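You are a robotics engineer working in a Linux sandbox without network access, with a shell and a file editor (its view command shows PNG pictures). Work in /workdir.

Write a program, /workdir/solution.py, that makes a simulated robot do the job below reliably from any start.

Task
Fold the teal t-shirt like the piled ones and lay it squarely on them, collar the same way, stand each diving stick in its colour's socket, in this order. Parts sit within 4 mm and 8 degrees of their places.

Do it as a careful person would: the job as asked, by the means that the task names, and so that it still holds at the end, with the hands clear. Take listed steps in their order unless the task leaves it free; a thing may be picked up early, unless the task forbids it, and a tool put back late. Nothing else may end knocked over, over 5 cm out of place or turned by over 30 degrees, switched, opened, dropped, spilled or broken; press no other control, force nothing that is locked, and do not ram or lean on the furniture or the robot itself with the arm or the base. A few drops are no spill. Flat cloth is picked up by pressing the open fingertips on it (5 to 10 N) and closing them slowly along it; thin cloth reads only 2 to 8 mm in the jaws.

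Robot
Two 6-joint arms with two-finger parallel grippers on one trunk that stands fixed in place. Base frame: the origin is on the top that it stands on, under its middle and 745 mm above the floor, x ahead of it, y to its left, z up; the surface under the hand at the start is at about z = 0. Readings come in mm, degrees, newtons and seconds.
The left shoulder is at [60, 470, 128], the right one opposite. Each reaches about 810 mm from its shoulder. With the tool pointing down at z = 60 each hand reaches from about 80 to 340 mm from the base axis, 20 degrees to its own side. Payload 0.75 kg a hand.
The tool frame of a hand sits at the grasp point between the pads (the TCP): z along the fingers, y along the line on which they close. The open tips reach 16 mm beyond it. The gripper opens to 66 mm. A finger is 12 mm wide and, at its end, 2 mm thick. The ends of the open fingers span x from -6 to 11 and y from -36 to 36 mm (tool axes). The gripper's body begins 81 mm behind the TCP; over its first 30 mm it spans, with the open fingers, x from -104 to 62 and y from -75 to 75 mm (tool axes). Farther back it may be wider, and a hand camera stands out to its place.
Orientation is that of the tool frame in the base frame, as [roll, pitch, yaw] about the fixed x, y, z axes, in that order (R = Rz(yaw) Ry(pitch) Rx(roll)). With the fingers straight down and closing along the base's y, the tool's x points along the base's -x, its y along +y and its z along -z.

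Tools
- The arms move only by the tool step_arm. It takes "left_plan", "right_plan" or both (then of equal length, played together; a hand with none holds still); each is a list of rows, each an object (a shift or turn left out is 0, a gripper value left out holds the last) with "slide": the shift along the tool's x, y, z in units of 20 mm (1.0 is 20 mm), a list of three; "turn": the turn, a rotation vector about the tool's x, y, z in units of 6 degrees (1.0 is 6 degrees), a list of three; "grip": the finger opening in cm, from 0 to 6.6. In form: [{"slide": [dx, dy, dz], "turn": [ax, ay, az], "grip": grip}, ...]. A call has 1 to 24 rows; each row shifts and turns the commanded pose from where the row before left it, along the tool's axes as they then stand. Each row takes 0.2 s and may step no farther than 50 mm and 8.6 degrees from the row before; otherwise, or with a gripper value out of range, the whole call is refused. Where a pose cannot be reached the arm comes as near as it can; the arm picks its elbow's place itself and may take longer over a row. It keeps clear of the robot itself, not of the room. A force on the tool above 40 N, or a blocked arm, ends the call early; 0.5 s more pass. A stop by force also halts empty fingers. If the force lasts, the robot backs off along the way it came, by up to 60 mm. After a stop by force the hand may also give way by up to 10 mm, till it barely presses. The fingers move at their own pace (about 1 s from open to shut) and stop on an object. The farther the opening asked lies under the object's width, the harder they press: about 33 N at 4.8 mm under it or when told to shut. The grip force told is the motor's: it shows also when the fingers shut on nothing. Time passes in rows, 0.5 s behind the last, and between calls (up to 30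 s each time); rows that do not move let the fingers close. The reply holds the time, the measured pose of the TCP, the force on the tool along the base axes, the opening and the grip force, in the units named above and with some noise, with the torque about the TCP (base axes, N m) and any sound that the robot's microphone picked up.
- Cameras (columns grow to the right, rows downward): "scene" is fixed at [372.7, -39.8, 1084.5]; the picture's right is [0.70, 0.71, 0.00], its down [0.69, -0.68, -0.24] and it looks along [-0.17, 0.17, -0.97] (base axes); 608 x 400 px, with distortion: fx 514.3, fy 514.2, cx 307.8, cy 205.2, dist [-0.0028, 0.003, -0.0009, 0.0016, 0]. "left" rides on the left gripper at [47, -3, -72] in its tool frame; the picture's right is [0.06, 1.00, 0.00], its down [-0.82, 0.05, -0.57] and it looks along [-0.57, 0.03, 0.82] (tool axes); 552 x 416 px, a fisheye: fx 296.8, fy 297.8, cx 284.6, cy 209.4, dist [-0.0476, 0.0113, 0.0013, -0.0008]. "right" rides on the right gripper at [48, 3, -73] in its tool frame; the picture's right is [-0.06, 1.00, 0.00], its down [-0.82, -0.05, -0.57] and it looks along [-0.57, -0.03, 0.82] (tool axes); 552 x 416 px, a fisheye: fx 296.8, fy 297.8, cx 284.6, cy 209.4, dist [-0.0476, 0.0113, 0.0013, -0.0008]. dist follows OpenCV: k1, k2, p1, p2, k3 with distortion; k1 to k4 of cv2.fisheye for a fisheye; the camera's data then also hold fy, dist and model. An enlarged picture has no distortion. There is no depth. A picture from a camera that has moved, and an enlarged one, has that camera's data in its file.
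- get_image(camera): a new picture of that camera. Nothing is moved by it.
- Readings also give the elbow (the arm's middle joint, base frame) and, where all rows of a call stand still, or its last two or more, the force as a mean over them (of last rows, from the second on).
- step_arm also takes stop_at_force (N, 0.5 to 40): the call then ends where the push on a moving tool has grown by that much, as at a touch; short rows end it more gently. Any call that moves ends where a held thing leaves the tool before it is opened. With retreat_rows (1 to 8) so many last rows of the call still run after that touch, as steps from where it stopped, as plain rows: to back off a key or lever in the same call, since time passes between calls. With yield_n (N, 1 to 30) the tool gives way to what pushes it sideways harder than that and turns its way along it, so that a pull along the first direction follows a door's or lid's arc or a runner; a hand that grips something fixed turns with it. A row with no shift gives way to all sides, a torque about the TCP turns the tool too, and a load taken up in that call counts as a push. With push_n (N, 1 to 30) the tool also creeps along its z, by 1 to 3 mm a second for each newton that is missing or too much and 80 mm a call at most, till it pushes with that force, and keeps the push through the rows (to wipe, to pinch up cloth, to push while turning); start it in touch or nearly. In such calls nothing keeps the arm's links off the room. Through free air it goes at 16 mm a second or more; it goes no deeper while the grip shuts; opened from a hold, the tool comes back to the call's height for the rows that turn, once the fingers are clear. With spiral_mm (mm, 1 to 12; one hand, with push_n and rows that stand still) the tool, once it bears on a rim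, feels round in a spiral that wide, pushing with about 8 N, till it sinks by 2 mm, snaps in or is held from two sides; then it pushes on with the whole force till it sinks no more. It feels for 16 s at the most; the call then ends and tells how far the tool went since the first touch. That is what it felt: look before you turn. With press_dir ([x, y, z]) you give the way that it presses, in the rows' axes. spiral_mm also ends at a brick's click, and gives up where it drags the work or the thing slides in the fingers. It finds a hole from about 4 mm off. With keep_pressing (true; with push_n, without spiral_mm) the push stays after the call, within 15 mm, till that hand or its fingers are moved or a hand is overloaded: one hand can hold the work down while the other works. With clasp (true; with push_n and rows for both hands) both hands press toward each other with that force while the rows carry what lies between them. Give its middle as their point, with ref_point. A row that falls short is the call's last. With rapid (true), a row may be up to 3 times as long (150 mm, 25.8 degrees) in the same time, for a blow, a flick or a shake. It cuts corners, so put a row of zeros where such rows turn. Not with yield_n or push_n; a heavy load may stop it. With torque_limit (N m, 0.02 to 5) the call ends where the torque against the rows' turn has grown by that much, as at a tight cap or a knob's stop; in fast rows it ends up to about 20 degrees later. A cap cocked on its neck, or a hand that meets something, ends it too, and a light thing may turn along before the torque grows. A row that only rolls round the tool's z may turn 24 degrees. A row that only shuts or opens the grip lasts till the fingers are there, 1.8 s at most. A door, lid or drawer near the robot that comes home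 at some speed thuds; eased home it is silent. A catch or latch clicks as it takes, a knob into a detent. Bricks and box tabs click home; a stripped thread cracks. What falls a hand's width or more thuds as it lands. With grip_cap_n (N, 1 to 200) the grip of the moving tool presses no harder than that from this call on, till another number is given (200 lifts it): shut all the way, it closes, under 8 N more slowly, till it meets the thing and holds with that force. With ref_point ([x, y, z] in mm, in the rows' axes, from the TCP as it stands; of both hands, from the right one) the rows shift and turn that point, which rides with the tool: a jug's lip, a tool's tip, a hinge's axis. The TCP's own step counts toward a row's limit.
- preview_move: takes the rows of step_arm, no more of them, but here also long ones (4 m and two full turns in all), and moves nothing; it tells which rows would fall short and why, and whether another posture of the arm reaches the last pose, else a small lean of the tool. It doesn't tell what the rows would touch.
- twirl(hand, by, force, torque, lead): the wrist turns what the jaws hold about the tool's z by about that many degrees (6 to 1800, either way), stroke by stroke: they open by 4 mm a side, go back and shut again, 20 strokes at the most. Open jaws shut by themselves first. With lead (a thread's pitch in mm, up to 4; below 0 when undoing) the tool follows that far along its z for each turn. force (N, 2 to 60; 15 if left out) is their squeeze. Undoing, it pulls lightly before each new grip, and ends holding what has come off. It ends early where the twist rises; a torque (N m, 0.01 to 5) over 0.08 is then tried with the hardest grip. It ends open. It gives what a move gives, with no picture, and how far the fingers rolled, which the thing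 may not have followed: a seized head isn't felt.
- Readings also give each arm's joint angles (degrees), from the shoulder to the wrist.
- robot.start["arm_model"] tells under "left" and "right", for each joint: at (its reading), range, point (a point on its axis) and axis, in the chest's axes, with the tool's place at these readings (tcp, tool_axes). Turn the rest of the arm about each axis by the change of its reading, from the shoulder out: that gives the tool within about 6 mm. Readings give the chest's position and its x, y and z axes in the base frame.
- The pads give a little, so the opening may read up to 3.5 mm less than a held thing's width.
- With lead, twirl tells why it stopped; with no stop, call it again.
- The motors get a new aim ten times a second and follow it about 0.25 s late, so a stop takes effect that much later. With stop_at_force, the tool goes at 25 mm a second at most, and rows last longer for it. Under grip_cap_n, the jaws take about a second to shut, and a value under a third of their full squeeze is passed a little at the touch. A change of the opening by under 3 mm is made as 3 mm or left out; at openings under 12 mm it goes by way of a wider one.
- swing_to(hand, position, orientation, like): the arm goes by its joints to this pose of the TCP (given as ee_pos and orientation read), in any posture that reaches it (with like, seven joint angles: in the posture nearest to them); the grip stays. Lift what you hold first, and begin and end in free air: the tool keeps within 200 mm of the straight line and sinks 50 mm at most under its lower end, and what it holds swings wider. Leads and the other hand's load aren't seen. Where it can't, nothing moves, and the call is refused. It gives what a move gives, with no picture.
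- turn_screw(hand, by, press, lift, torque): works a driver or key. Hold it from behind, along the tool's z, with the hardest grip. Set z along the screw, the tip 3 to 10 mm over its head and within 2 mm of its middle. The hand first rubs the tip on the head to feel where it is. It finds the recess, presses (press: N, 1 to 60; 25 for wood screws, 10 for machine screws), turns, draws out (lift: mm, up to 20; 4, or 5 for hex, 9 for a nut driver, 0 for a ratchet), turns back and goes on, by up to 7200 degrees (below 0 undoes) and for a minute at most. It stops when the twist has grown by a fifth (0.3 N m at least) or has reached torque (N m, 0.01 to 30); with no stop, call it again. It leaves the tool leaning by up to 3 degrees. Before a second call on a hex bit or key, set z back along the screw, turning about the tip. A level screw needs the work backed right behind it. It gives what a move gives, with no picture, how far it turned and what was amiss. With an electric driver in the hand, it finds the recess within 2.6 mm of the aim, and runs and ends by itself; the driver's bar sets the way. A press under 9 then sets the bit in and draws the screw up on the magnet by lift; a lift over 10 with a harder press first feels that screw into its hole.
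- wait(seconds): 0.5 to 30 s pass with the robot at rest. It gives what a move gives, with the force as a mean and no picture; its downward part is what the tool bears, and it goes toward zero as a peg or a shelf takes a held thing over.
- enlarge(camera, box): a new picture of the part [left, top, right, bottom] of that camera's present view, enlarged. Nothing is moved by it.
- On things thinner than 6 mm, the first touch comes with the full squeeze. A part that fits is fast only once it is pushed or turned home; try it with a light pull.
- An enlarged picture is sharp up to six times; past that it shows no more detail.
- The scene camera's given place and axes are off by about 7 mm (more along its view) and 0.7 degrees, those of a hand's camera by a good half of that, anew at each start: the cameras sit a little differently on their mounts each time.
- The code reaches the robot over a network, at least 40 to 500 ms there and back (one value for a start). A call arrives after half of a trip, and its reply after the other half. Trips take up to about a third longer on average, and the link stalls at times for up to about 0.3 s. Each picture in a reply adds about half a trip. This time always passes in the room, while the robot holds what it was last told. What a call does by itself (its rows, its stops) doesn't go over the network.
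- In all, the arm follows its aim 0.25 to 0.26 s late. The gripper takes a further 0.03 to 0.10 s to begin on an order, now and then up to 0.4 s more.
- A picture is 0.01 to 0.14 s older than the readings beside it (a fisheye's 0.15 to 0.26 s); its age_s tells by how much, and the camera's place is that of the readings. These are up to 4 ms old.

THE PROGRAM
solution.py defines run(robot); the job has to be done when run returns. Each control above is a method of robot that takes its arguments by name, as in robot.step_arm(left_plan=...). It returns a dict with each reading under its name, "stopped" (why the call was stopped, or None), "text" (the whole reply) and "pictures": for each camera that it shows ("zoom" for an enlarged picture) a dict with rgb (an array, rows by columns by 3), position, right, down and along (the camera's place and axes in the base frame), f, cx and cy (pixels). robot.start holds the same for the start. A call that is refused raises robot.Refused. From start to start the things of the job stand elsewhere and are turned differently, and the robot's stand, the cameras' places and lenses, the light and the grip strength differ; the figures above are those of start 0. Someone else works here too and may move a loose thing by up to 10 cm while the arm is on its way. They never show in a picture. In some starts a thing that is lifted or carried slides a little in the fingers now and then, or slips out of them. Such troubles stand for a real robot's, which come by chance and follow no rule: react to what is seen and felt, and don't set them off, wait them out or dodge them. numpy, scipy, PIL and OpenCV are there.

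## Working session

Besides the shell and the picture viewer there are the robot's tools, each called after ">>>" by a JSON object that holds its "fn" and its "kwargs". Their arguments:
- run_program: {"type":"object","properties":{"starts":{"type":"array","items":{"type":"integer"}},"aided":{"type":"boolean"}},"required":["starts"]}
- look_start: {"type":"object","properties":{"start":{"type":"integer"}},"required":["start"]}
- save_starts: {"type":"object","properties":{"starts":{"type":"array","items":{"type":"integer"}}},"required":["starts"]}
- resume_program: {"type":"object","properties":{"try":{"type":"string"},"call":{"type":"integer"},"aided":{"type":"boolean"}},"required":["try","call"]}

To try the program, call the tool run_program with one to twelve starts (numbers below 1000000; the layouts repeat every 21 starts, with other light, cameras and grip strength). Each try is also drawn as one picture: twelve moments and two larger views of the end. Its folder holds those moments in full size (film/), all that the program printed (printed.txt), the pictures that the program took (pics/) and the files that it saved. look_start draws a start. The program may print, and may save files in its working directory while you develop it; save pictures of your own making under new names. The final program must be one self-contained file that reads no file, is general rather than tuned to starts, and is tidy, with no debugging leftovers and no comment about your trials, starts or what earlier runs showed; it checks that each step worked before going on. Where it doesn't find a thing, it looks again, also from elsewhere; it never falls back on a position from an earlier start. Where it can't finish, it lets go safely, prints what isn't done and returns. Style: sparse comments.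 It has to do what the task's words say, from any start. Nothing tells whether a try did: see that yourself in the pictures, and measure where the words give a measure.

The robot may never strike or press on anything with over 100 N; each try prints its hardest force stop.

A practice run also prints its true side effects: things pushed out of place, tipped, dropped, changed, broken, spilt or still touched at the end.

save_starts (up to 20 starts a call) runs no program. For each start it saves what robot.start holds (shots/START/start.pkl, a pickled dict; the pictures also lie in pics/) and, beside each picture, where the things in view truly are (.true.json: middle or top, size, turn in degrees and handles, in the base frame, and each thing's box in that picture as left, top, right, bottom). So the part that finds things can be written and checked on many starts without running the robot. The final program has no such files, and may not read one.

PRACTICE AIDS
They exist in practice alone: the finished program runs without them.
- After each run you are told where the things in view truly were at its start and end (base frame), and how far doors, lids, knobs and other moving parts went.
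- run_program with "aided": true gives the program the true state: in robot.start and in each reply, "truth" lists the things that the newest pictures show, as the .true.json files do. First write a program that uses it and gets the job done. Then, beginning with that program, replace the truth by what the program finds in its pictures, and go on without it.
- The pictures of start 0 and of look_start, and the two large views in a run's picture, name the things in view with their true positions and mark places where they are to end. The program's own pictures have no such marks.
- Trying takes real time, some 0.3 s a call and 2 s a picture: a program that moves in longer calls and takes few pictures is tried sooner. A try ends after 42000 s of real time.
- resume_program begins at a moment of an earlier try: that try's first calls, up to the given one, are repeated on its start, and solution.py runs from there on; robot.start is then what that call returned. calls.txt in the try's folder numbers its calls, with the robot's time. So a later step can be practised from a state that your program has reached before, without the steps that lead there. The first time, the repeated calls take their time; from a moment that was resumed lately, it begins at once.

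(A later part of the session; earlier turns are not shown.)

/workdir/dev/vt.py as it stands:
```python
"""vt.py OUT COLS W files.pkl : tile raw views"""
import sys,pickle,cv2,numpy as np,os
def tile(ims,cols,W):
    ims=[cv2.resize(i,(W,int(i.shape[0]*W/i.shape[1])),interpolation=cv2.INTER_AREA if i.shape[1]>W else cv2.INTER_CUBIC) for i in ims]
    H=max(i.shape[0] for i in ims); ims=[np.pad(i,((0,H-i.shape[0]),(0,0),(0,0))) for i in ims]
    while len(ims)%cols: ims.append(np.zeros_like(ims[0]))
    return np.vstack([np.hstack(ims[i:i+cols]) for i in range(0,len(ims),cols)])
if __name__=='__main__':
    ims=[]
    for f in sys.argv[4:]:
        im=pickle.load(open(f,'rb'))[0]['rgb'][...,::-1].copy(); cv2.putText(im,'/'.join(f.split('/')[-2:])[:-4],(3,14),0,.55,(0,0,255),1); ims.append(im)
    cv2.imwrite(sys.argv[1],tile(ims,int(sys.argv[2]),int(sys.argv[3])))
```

```bash
cd /workdir/dev; cat seq.py; cat sv.py; ls ../runs/015_start84 | tr '\n' ' '
```

```text
"""seq.py OUT RUN W N from_tag starts.. : per start one row with the N shirt surveys from the one just before the first from_tag on"""
import sys,re; sys.path.insert(0,'/workdir/dev')
from sv import *
out,run,W,N,tag=sys.argv[1:6]; ims=[]; R=int(os.environ.get('R',290))
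for k in sys.argv[6:]:
    d=f'/workdir/runs/{run}_start{k}'; L=open(d+'/log.txt').read().split('\n'); fs=[]; on=False
    for i,l in enumerate(L):
        if '] survey' in l and '] pile' not in L[i+1]:
            f=f'{d}/s{int(l[1:].split()[0]):03d}.pkl'; fs=fs+[f] if on else [f]
        if re.search(tag,l): on=True
    fs=fs[:int(N)] if on else []
    ims+=[draw(f,R=R) for f in fs]+[np.zeros((2*R,2*R,3),np.uint8)]*(int(N)-len(fs))
cv2.imwrite(out,tile(ims,int(N),int(W)))
"""sv.py OUT COLS W files(sNNN.pkl) : tile surveys with truth"""
import sys,pickle; sys.path.insert(0,'/workdir/dev')
from sol import *
from vt import tile
def read(f):
    d=pickle.load(open(f,'rb')); rgb=d[0]
    if rgb.shape[0]<DESK.shape[0]: rgb=np.pad(rgb,((DESK.shape[0]-rgb.shape[0],0),(0,0),(0,0)))
    return (rgb,)+tuple(d[1:])
def blob(f):
    rgb,o,t,z=read(f)[:4]; b=Blob(o,rgb.astype(np.float32),np.ones(DESK.shape,bool)); b.truth=t; return b
def draw(f,marks=(),R=290,lines=()):
    rgb,o,t,z=read(f)[:4]; S=2
    im=cv2.resize(np.clip(rgb[...,::-1]*1.35,0,255).astype(np.uint8),None,fx=S,fy=S,interpolation=cv2.INTER_CUBIC)
    if t:
        for q,col in zip(t['own_corners']+[t['neck']],[(255,0,0),(255,255,255),(0,255,0),(0,255,255),(0,0,255)]): cv2.circle(im,tuple(map(int,DESK.pixels(q)*S)),6,col,2)
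    px=lambda q:(((vec(q)[...,:2]-DESK.low)/DESK.step)[...,::-1]*S).round().astype(np.int32)
    for q in marks: cv2.drawMarker(im,tuple(map(int,px(q))),(255,0,255),0,14,2)
    for l in lines: cv2.polylines(im,[px(l)],False,(0,255,255),1)
    c=DESK.pixels((o.max(0)+o.min(0))/2)*S; im=np.pad(im,((R,R),(R,R),(0,0)))[c[1]:c[1]+2*R,c[0]:c[0]+2*R].copy()
    cv2.putText(im,f.split('start')[-1][:-4]+' '+str(o.mean(0).round().astype(int)),(5,25),0,.9,(0,0,255),2); return im
if __name__=='__main__':
    cv2.imwrite(sys.argv[1],tile([draw(f) for f in sys.argv[4:]],int(sys.argv[2]),int(sys.argv[3])))
calls.txt film film.png log.txt pics printed.txt s040.pkl s044.pkl s049.pkl s061.pkl s080.pkl s104.pkl s133.pkl s153.pkl s169.pkl s174.pkl s195.pkl solution.py v003.pkl v005.pkl v007.pkl v009.pkl v011.pkl v013.pkl v015.pkl v017.pkl v019.pkl v023.pkl v025.pkl v027.pkl v029.pkl v031.pkl v033.pkl v035.pkl v038.pkl v040.pkl v042.pkl v044.pkl v047.pkl v049.pkl v051.pkl v059.pkl v061.pkl v063.pkl v065.pkl v076.pkl v078.pkl v080.pkl v082.pkl v084.pkl v098.pkl v100.pkl v102.pkl v104.pkl v106.pkl v114.pkl v131.pkl v133.pkl v135.pkl v143.pkl v151.pkl v153.pkl v155.pkl v157.pkl v167.pkl v169.pkl v172.pkl v174.pkl v177.pkl v179.pkl v191.pkl v193.pkl v195.pkl v198.pkl v203.pkl v206.pkl v211.pkl v214.pkl v221.pkl v224.pkl v231.pkl v236.pkl v243.pkl v246.pkl v253.pkl v258.pkl v266.pkl v270.pkl v276.pkl v281.pkl v288.pkl v291.pkl v297.pkl v302.pkl v309.pkl v313.pkl v320.pkl v325.pkl v332.pkl 
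```

```bash
cd /workdir/dev; R=270 python seq.py /tmp/a.png 015 330 6 '  body' 84 87 89 91 94; R=270 python seq.py /tmp/b.png 015 330 6 '  body' 95 97 104 88 98
```

```text
(no output)
```

View /tmp/a.png

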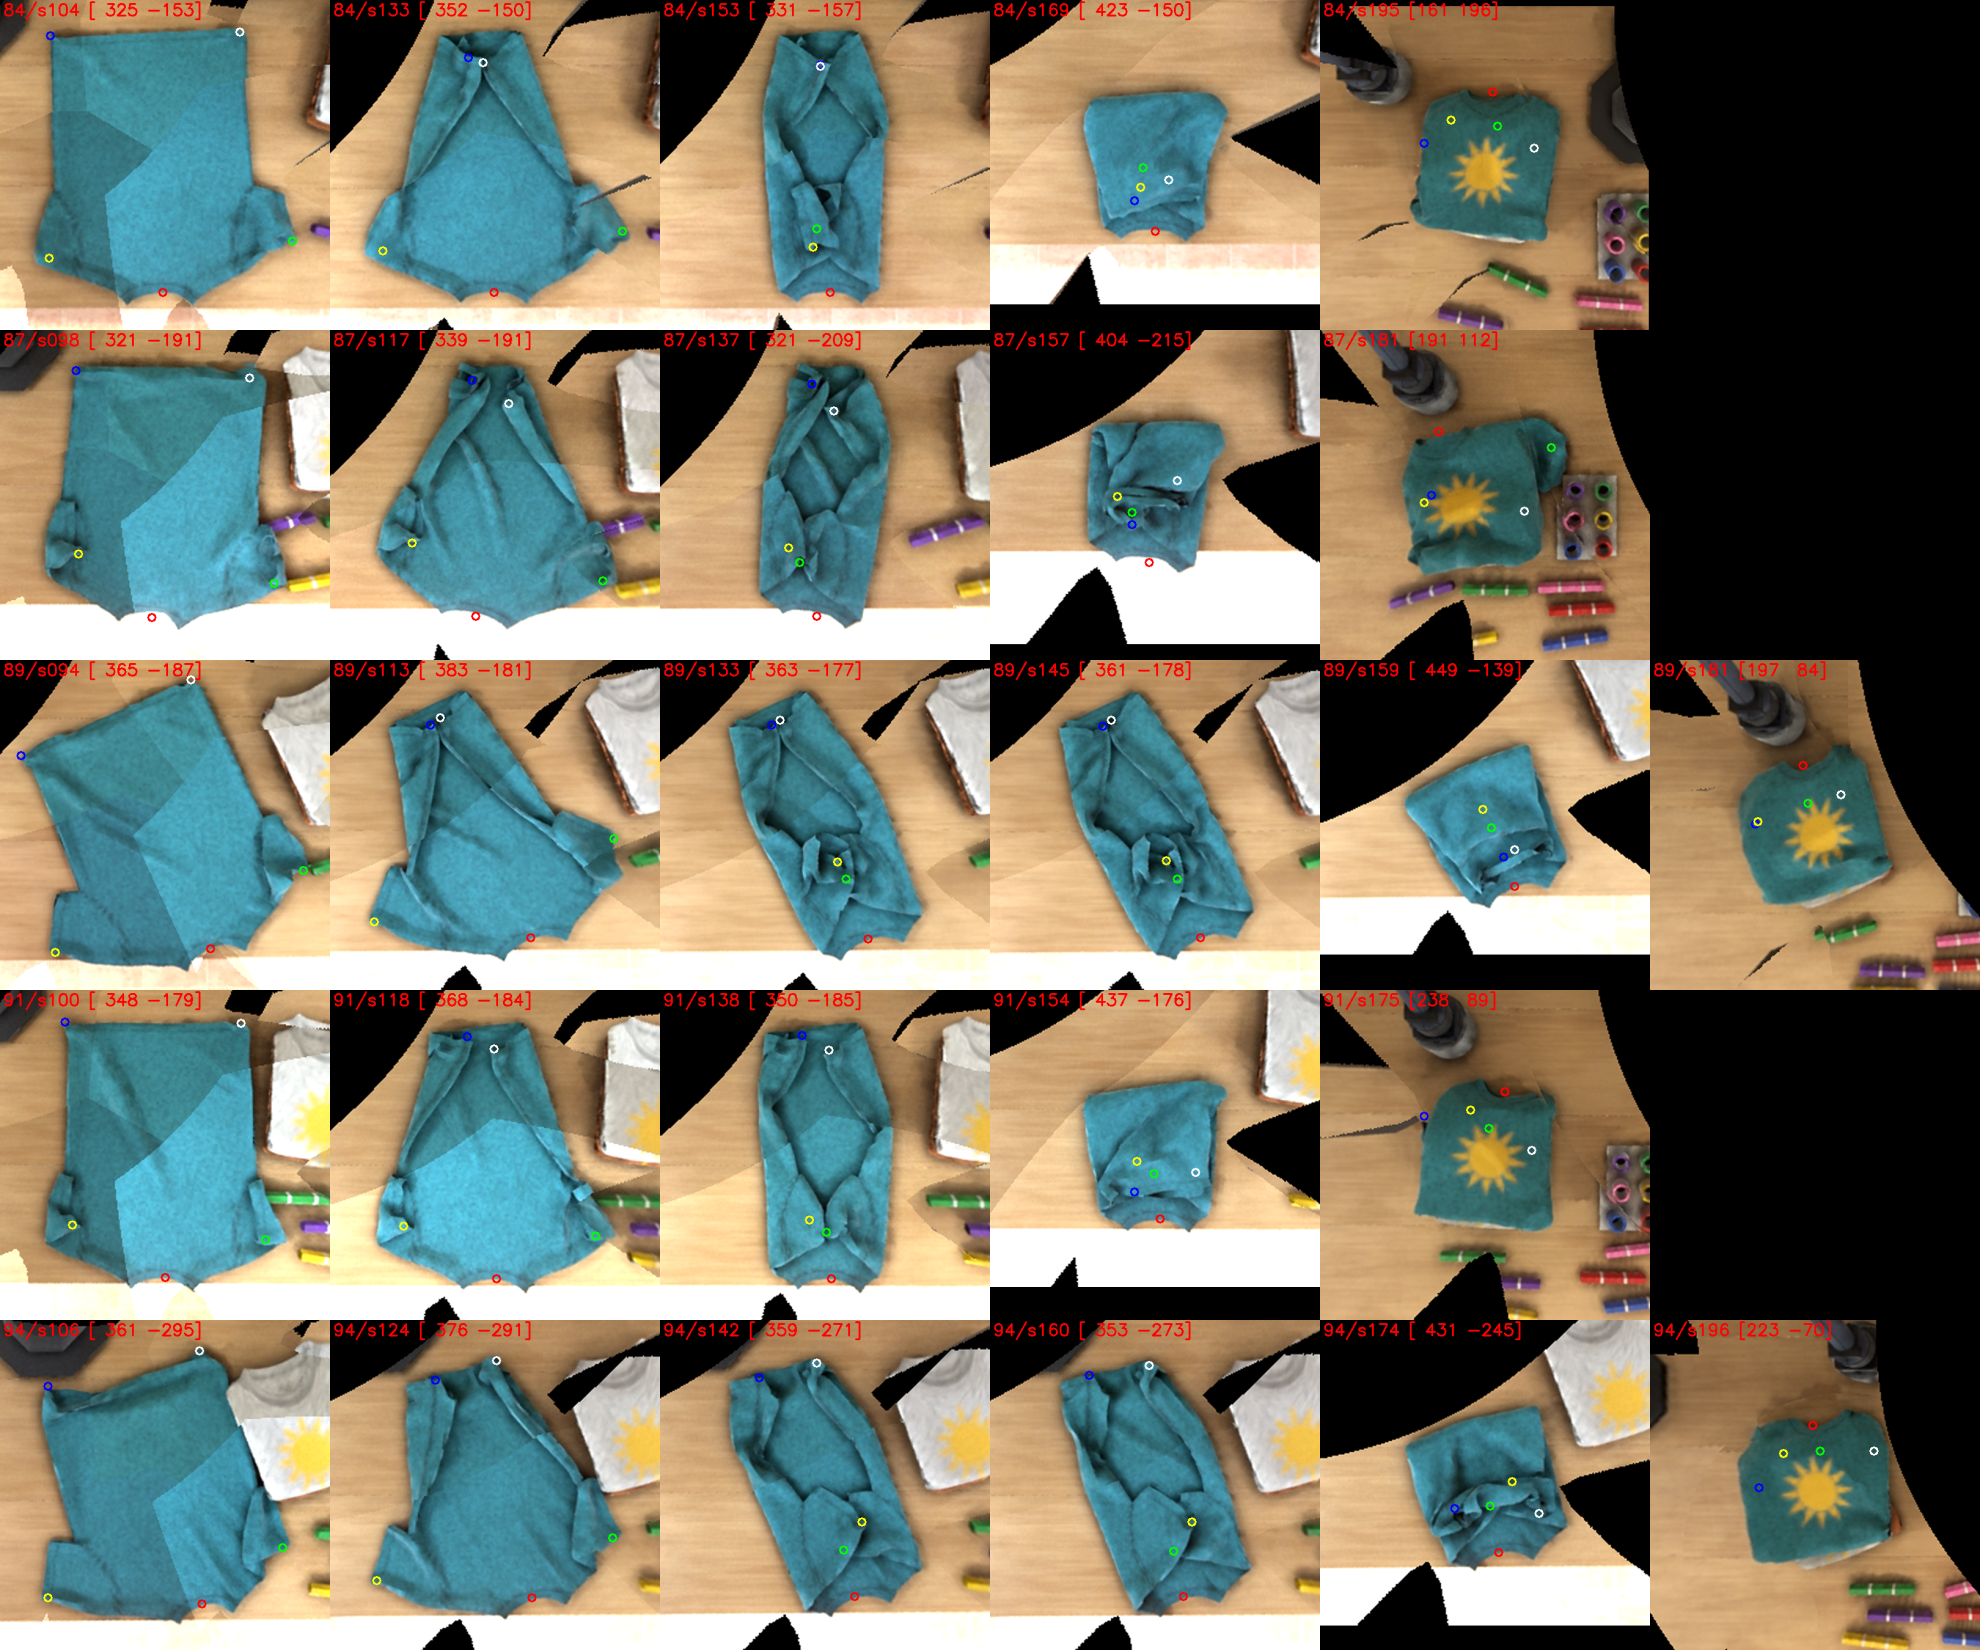

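View /tmp/b.png

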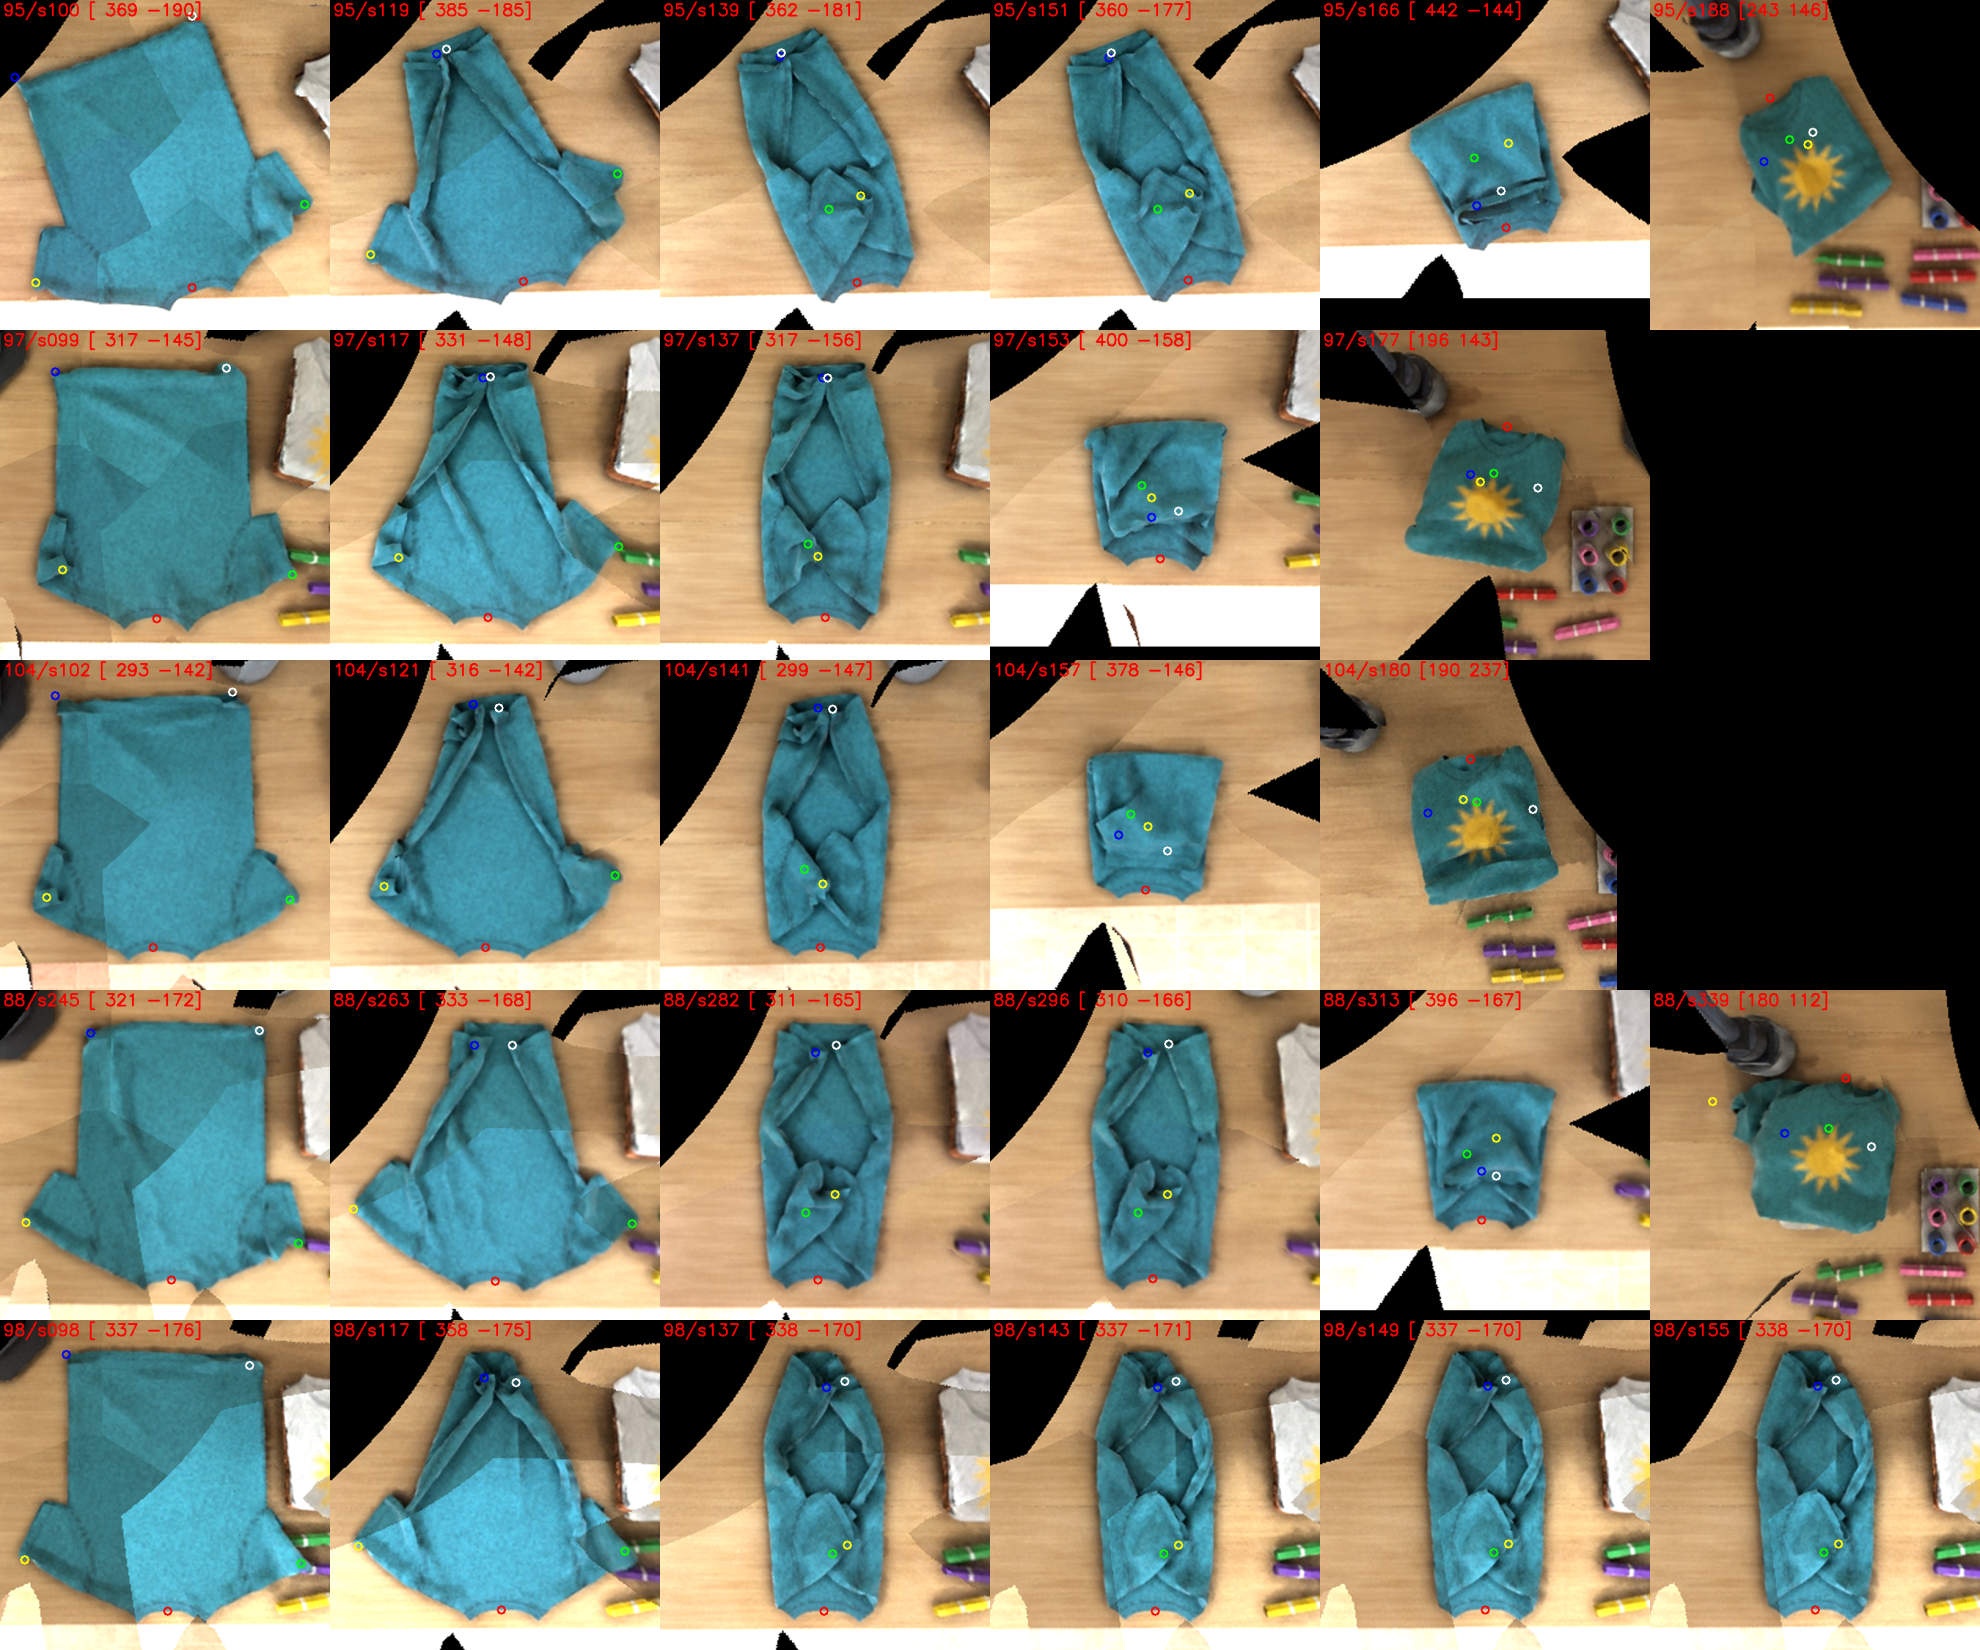

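View /workdir/runs/015_start95/film.png

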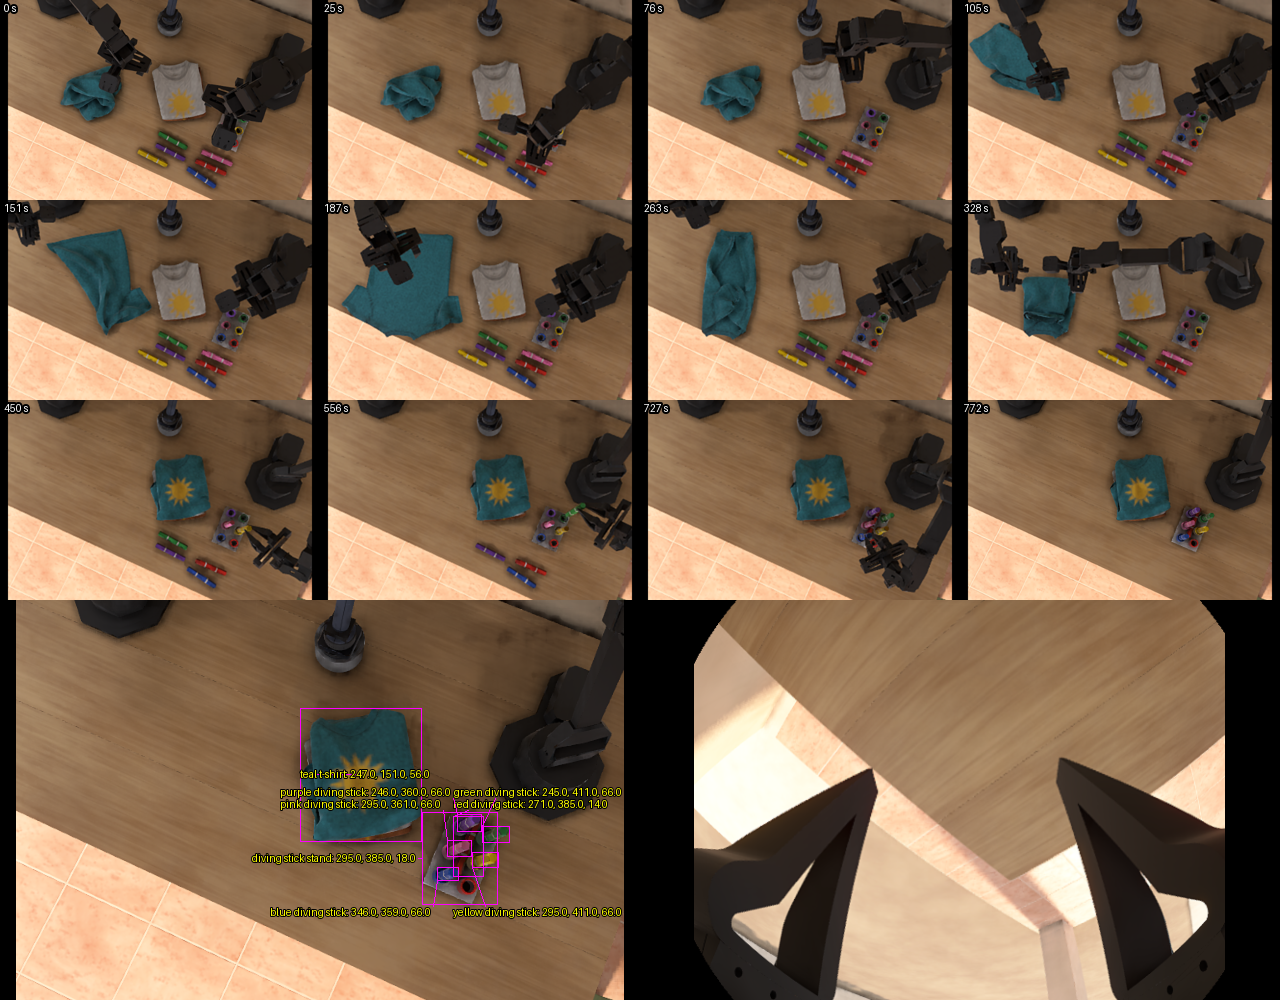

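```bash
cd /workdir/runs; for k in 84 87 88 89 91 94 95 97 98 104; do echo "== $k"; grep -A1 RESULT 015_start$k/log.txt | tail -1 | cut -c1-900 | sed "s/'name'://g"; done | cut -c1-700 | head -8; fs=""; for k in 84 89 91 95 97 104; do for n in $(grep oblique 015_start$k/log.txt | sed 's/^\[\([0-9]*\).*/\1/' | head -2); do fs="$fs $(printf '015_start%d/v%03d.pkl' $k $n)"; done; done; python ../dev/vt.py /tmp/a.png 4 500 $fs
```

```text
== 84
[196 t=390.0 r=4331]    TRUE { 'teal t-shirt', 'centre': [158.0, 191.0, 52.0], 'corners': [[48.0, 88.0, 11.0], [237.0, 68.0, 49.0], [272.0, 287.0, 70.0], [64.0, 308.0, 9.0]], 'top_z': 82.0, 'own_corners': [[124.0, 92.0, 32.0], [131.0, 271.0, 53.0], [97.0, 213.0, 42.0], [86.0, 135.0, 42.0]], 'lies_open': 0.35, 'neck': [40.0, 204.0, 8.0]} { 'folded white t-shirt', 'centre': [172.0, 189.0, 31.0], 'size': [189.0, 229.0, 21.0], 'yaw': 79.0, 'tilt': 0, 'foot_top_z': [21.0, 42.0]}
== 87
[182 t=333.3 r=3846]    TRUE { 'teal t-shirt', 'centre': [213.0, 98.0, 49.0], 'corners': [[92.0, 235.0, 8.0], [98.0, -13.0, 17.0], [306.0, 0.0, 56.0], [284.0, 206.0, 46.0]], 'top_z': 98.0, 'own_corners': [[193.0, 28.0, 47.0], [218.0, 180.0, 25.0], [114.0, 223.0, 1.0], [204.0, 16.0, 64.0]], 'lies_open': 0.38, 'neck': [89.0, 40.0, 20.0]} { 'folded white t-shirt', 'centre': [212.0, 83.0, 31.0], 'size': [189.0, 229.0, 21.0], 'yaw': 94.0, 'tilt': 0, 'foot_top_z': [21.0, 42.0]}
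== 88
[340 t=630.7 r=6859]    TRUE { 'teal t-shirt', 'centre': [182.0, 108.0, 45.0], 'corners': [[90.0, -53.0, 15.0], [268.0, 3.0, 43.0], [287.0, 216.0, 70.0], [69.0, 212.0, 21.0]], 'top_z': 88.0, 'own_corners': [[152.0, 58.0, 47.0], [174.0, 199.0, 44.0], [143.0, 130.0, 49.0], [99.0, -61.0, 10.0]], 'lies_open': 0.41, 'neck': [62.0, 158.0, 3.0]} { 'folded white t-shirt', 'centre': [203.0, 113.0, 31.0], 'size': [189.0, 229.0, 21.0], 'yaw': 93.0, 'tilt': 0, 'foot_top_z': [21.0, 42.0]}
== 89
[182 t=370.7 r=4114]    TRUE { 'teal t-shirt', 'centre': [205.0, 79.0, 49.0], 'corners': [[66.0, 137.0, 18.0], [144.0, -63.0, 6.0], [325.0, 5.0, 31.0], [257.0, 213.0, 69.0]], 'top_z': 82.0, 'own_corners': [[193.0, -12.0, 2.0], [145.0, 127.0, 51.0], [158.0, 74.0, 44.0], [188.0, -9.0, 46.0]], 'lies_open': 0.36, 'neck': [95.0, 66.0, 5.0]} { 'folded white t-shirt', 'centre': [214.0, 91.0, 31.0], 'size': [189.0, 229.0, 21.0], 'yaw': 113.0, 'tilt': 0, 'foot_top_z': [21.0, 42.0]}
```

View /tmp/a.png

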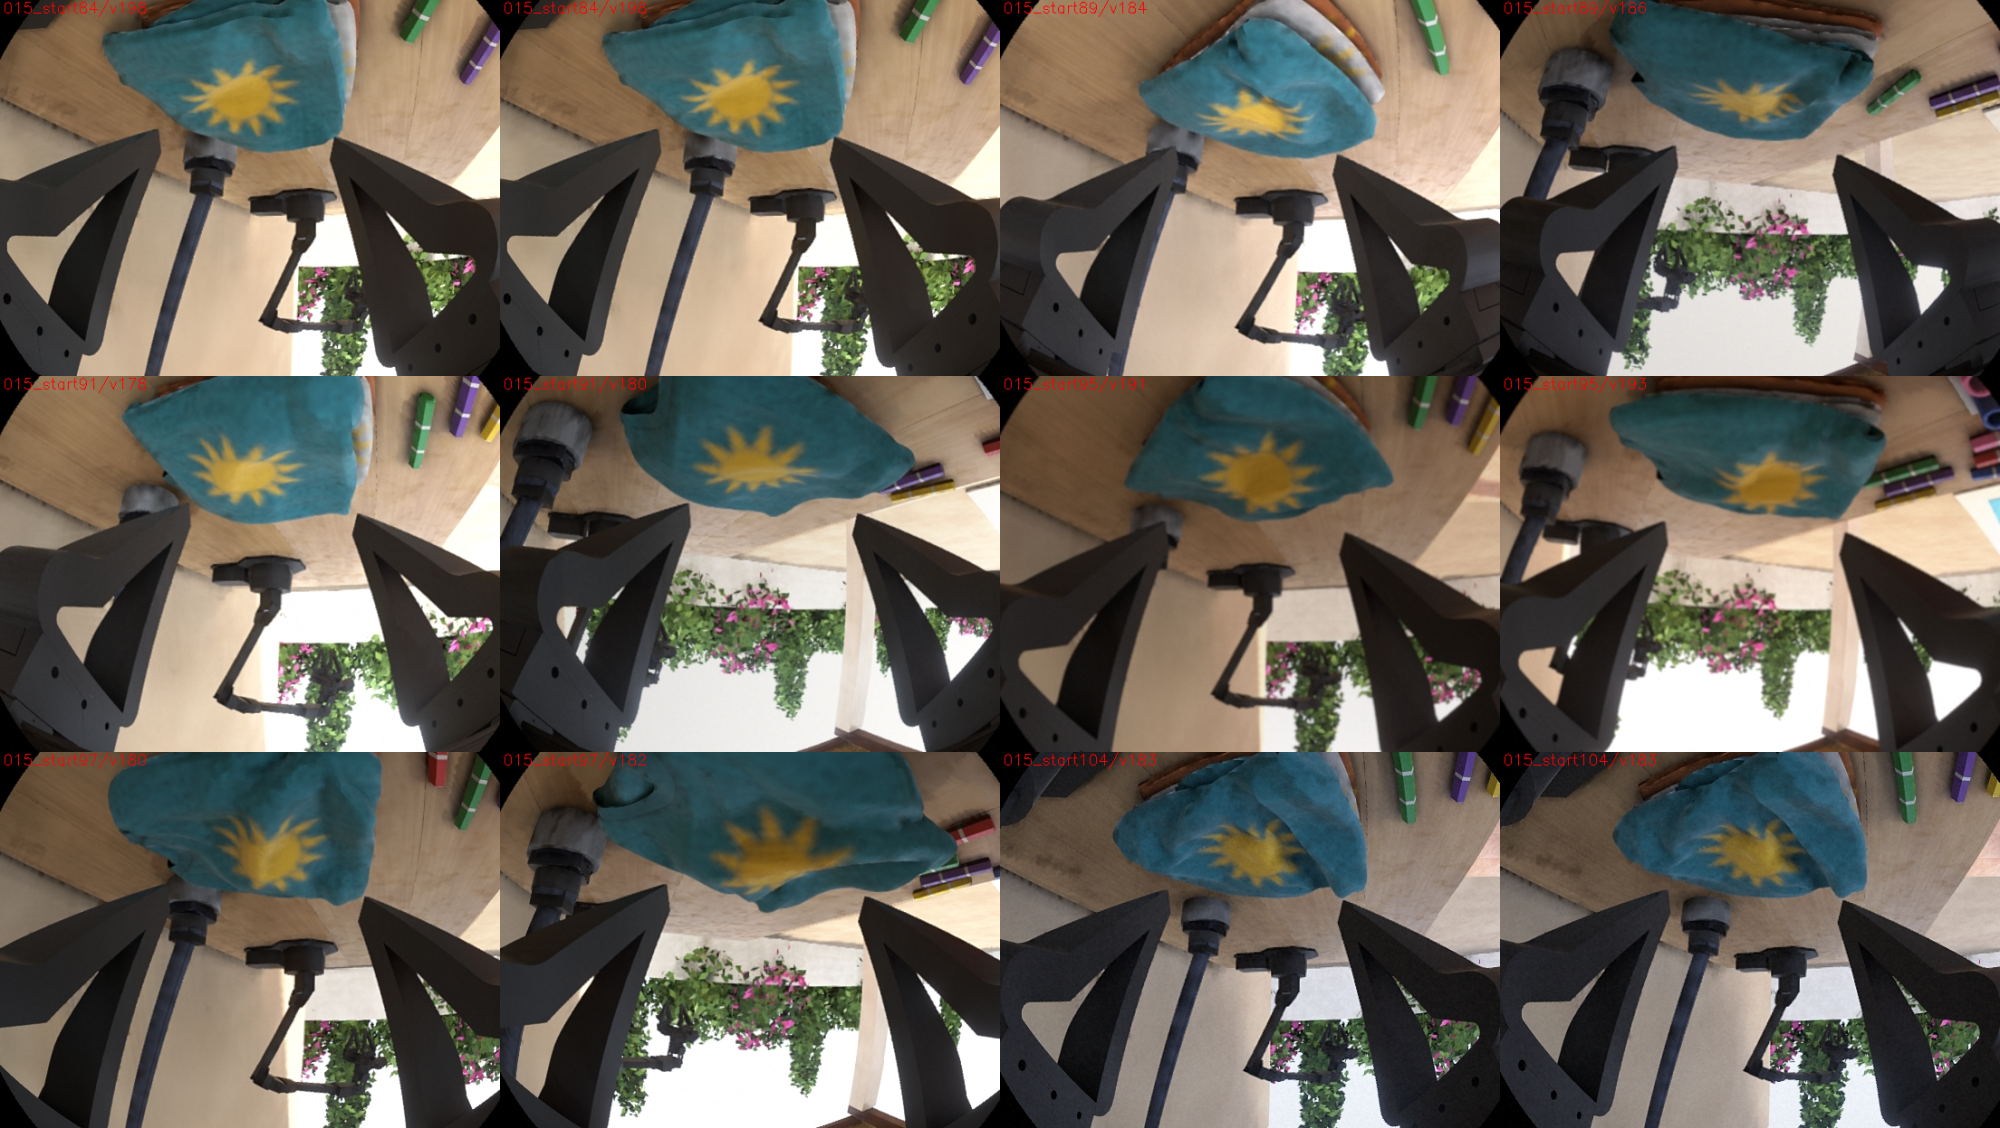

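```bash
cd /workdir/runs; for k in 84 87 88 89 91 94 95 97 98 104; do echo "== $k $(head -1 015_start$k/log.txt | cut -d']' -f2)"; tac 015_start$k/log.txt | sed '/  body/q' | tac | grep 'FOLD\|sides\|HALF\|grips\|follow' | cut -d']' -f2- | cut -c1-170 | awk '{ if ($1=="FOLD") printf "F%s(%d,%d,%d) ", $2,$4,$5,$7; else if ($1=="follow") printf "fo%s%s ",$2,$3; else print $0}' | sed 's/, /,/g'; done
```

```text
== 84  {'trail': 40, 'over': 32, 'sleeve': 135}
F1(-17,142,71) F-1(-16,-152,-80) fo[408.0,-0.8]    sides [(77,-85),(92,-100),(106,-114),(120,-125),(131,-135),(193,-176),(216,-200),(200,-198),(114,-108)] s -32.0 410.2
F1(293,203,85) F-1(295,-187,-85) fo[409.8,-4.9]    sides [(79,-79),(94,-91),(103,-96),(98,-96),(94,-97),(91,-94),(87,-91),(83,-90),(80,-84)] s -30.1 411.5
 HALF [-13.2,-11.2] [57.1,-53.1] to [344.2,342.2]
fo[411.9,-2.1]    sides [(127,-101),(117,-102),(98,-92),(90,-84),(85,-81)] s 176.0 414.3
   grips [27.4,14.4] [98.4,-83.2] free [194.8,207.8]
== 87  {'trail': 0, 'over': 32, 'sleeve': 135}
F1(-5,136,77) F-1(15,-142,-74) fo[402.3,-6.2]    sides [(61,-76),(81,-76),(102,-97),(133,-117),(155,-143),(196,-164),(213,-171),(200,-148),(114,-83)] s -17.4 405.1
F1(294,207,85) F-1(282,-151,-85) fo[406.0,-0.2]    sides [(66,-72),(87,-72),(98,-81),(96,-92),(97,-98),(93,-97),(90,-95),(85,-93),(79,-85)] s -9.5 411.5
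 HALF [22.0,10.9] [43.2,-47.1] to [309.0,320.1]
fo[417.0,5.4]    sides [(110,-101),(94,-103),(89,-101),(87,-99),(83,-93)] s 176.6 418.5
   grips [16.0,18.2] [99.0,-77.0] free [207.4,205.2]
== 88  {'trail': 40, 'over': 26, 'sleeve': 135}
F1(-11,134,74) F-1(0,-133,-77) fo[404.9,-1.1]    sides [(88,-77),(101,-81),(112,-106),(120,-122),(130,-181),(203,-219),(228,-227),(186,-177),(112,-104)] s -29.6 403.1
F1(290,217,85) F-1(275,-216,-85) fo[407.7,-2.1]    sides [(87,-76),(100,-79),(111,-95),(113,-100),(110,-97),(103,-93),(97,-88),(91,-86),(84,-81)] s -24.5 405.1
F1(159,105,85) fo[407.0,3.4]    sides [(89,-73),(99,-77),(105,-93),(105,-100),(106,-95),(104,-91),(100,-86),(95,-82),(90,-75)] s -24.1 406.5
 HALF [0.4,5.1] [67.2,-61.8] to [330.6,325.9]
fo[409.3,1.3]    sides [(112,-107),(102,-96),(97,-91),(92,-85),(87,-78)] s 169.9 409.6
   grips [14.5,32.2] [89.1,-103.2] free [218.9,201.2]
== 89  {'trail': 0, 'over': 26, 'sleeve': 110}
F1(-3,144,77) F-1(-5,-145,-75) fo[407.7,-1.2]    sides [(76,-82),(84,-91),(93,-106),(104,-119),(112,-177),(162,-220),(191,-207),(177,-168),(126,-98)] s -24.5 414.5
F1(290,182,85) F-1(276,-199,-85) fo[409.7,-4.9]    sides [(78,-80),(88,-90),(97,-99),(106,-100),(109,-98),(106,-94),(103,-93),(100,-90),(97,-82)] s -21.4 417.3
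F1(203,103,85) fo[407.9,9.5]    sides [(83,-74),(92,-85),(100,-94),(107,-96),(105,-94),(109,-90),(109,-87),(107,-83),(106,-73)] s -19.7 411.9
 HALF [-5.0,1.3] [52.8,-66.4] to [336.0,329.7]
fo[415.6,-6.1]    sides [(105,-113),(101,-108),(98,-100),(96,-95),(93,-86)] s 187.0 420.6
   grips [14.2,27.1] [90.1,-102.4] free [203.8,190.9]
== 91  {'trail': 40, 'over': 38, 'sleeve': 110}
F1(-6,133,73) F-1(-7,-140,-78) fo[408.0,1.9]    sides [(72,-100),(87,-110),(101,-124),(117,-138),(130,-151),(163,-175),(186,-183),(185,-186),(121,-103)] s -24.8 407.1
F1(316,182,85) F-1(307,-175,-85) fo[410.0,-0.4]    sides [(71,-102),(85,-109),(99,-110),(105,-110),(102,-105),(100,-99),(96,-97),(92,-97),(85,-93)] s -22.1 408.7
 HALF [-3.7,4.5] [47.4,-87.6] to [334.7,326.5]
fo[406.8,3.1]    sides [(116,-112),(100,-109),(98,-105),(94,-93),(89,-88)] s 167.3 406.7
   grips [27.9,19.8] [100.9,-84.9] free [191.0,199.1]
== 94  {'trail': 40, 'over': 32, 'sleeve': 110}
F1(5,118,72) F-1(-5,-133,-79) fo[408.0,1.5]    sides [(71,-96),(88,-111),(105,-125),(118,-132),(134,-150),(161,-217),(164,-239),(169,-192),(113,-109)] s -7.0 409.3
F1(310,154,85) F-1(282,-225,-85) fo[410.6,-0.6]    sides [(69,-97),(87,-113),(102,-115),(109,-106),(111,-105),(112,-98),(113,-94),(118,-90),(114,-85)] s -4.4 413.8
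F1(343,108,85) F-1(94,-104,-85) fo[405.0,-1.9]    sides [(64,-99),(88,-103),(105,-100),(111,-105),(113,-104),(114,-99),(111,-96),(108,-92),(109,-87)] s -8.7 407.6
 HALF [19.7,9.8] [50.9,-78.0] to [311.3,321.2]
fo[411.8,-8.1]    sides [(120,-104),(116,-108),(113,-107),(110,-103),(108,-91)] s 172.9 417.2
   grips [16.1,29.2] [95.4,-95.9] free [207.3,194.2]
== 95  {'trail': 0, 'over': 38, 'sleeve': 135}
F1(-8,149,77) F-1(-8,-145,-74) fo[409.6,4.2]    sides [(85,-76),(93,-85),(101,-95),(109,-106),(120,-179),(188,-222),(203,-213),(184,-177),(116,-107)] s -28.4 412.2
F1(271,192,85) F-1(266,-224,-85) fo[409.2,-0.5]    sides [(80,-81),(91,-90),(100,-95),(107,-93),(111,-94),(108,-93),(105,-90),(97,-85),(90,-79)] s -27.9 412.2
F1(212,101,85) fo[407.6,6.3]    sides [(85,-77),(95,-87),(104,-92),(108,-91),(109,-91),(112,-88),(110,-85),(104,-79),(98,-72)] s -25.9 409.2
 HALF [-7.3,-1.3] [54.4,-62.6] to [338.3,332.3]
fo[409.4,0.9]    sides [(107,-107),(107,-97),(103,-91),(96,-86),(91,-78)] s 170.7 411.1
   grips [28.9,20.4] [87.4,-84.9] free [195.8,204.2]
== 97  {'trail': 40, 'over': 32, 'sleeve': 150}
F1(3,140,76) F-1(3,-145,-75) fo[407.9,-3.7]    sides [(80,-74),(90,-81),(97,-91),(104,-111),(144,-130),(197,-174),(215,-185),(177,-164),(121,-91)] s -20.1 411.5
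F1(277,209,85) F-1(275,-165,-85) fo[408.5,-0.6]    sides [(84,-69),(96,-77),(103,-83),(110,-93),(109,-98),(104,-99),(101,-98),(93,-97),(86,-89)] s -17.7 413.6
 HALF [-2.3,-0.5] [58.7,-47.3] to [333.3,331.5]
fo[409.6,0.3]    sides [(114,-113),(105,-102),(101,-101),(93,-96),(88,-89)] s 174.9 414.5
   grips [23.4,19.4] [97.9,-92.3] free [201.6,205.6]
== 98  {'trail': 0, 'over': 32, 'sleeve': 150}
F1(-9,137,68) F-1(0,-149,-83) fo[403.6,7.9]    sides [(76,-90),(89,-104),(102,-117),(115,-130),(157,-144),(191,-175),(218,-186),(176,-184),(107,-96)] s -33.3 402.9
F1(285,188,85) F-1(274,-176,-85) fo[408.3,-3.6]    sides [(65,-93),(81,-101),(92,-102),(100,-101),(102,-101),(98,-94),(96,-94),(92,-93),(87,-90)] s -26.8 407.5
 HALF [-2.9,2.0] [52.4,-73.5] to [333.9,329.0]
fo[413.5,7.2]    sides [(94,94),(104,-102),(102,-103),(100,-90),(98,-87),(95,-83)] s 162.9 410.9
   grips [17.7,19.9] [93.1,-84.0] free [211.9,209.8]
== 104  {'trail': 0, 'over': 32, 'sleeve': 110}
F1(1,135,70) F-1(-5,-150,-81) fo[407.5,-5.9]    sides [(69,-69),(84,-81),(94,-95),(104,-110),(115,-138),(186,-177),(204,-197),(174,-173),(118,-100)] s -23.5 404.6
F1(276,201,85) F-1(302,-181,-85) fo[409.7,0.9]    sides [(76,-63),(89,-74),(101,-89),(108,-97),(103,-96),(100,-96),(97,-94),(92,-91),(86,-85)] s -21.0 407.7
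 HALF [-7.6,7.6] [49.7,-44.5] to [338.6,323.4]
fo[409.0,1.7]    sides [(117,-99),(108,-97),(98,-97),(89,-94),(85,-89)] s 166.9 408.1
   grips [26.8,18.0] [100.0,-85.9] free [197.4,206.2]
```

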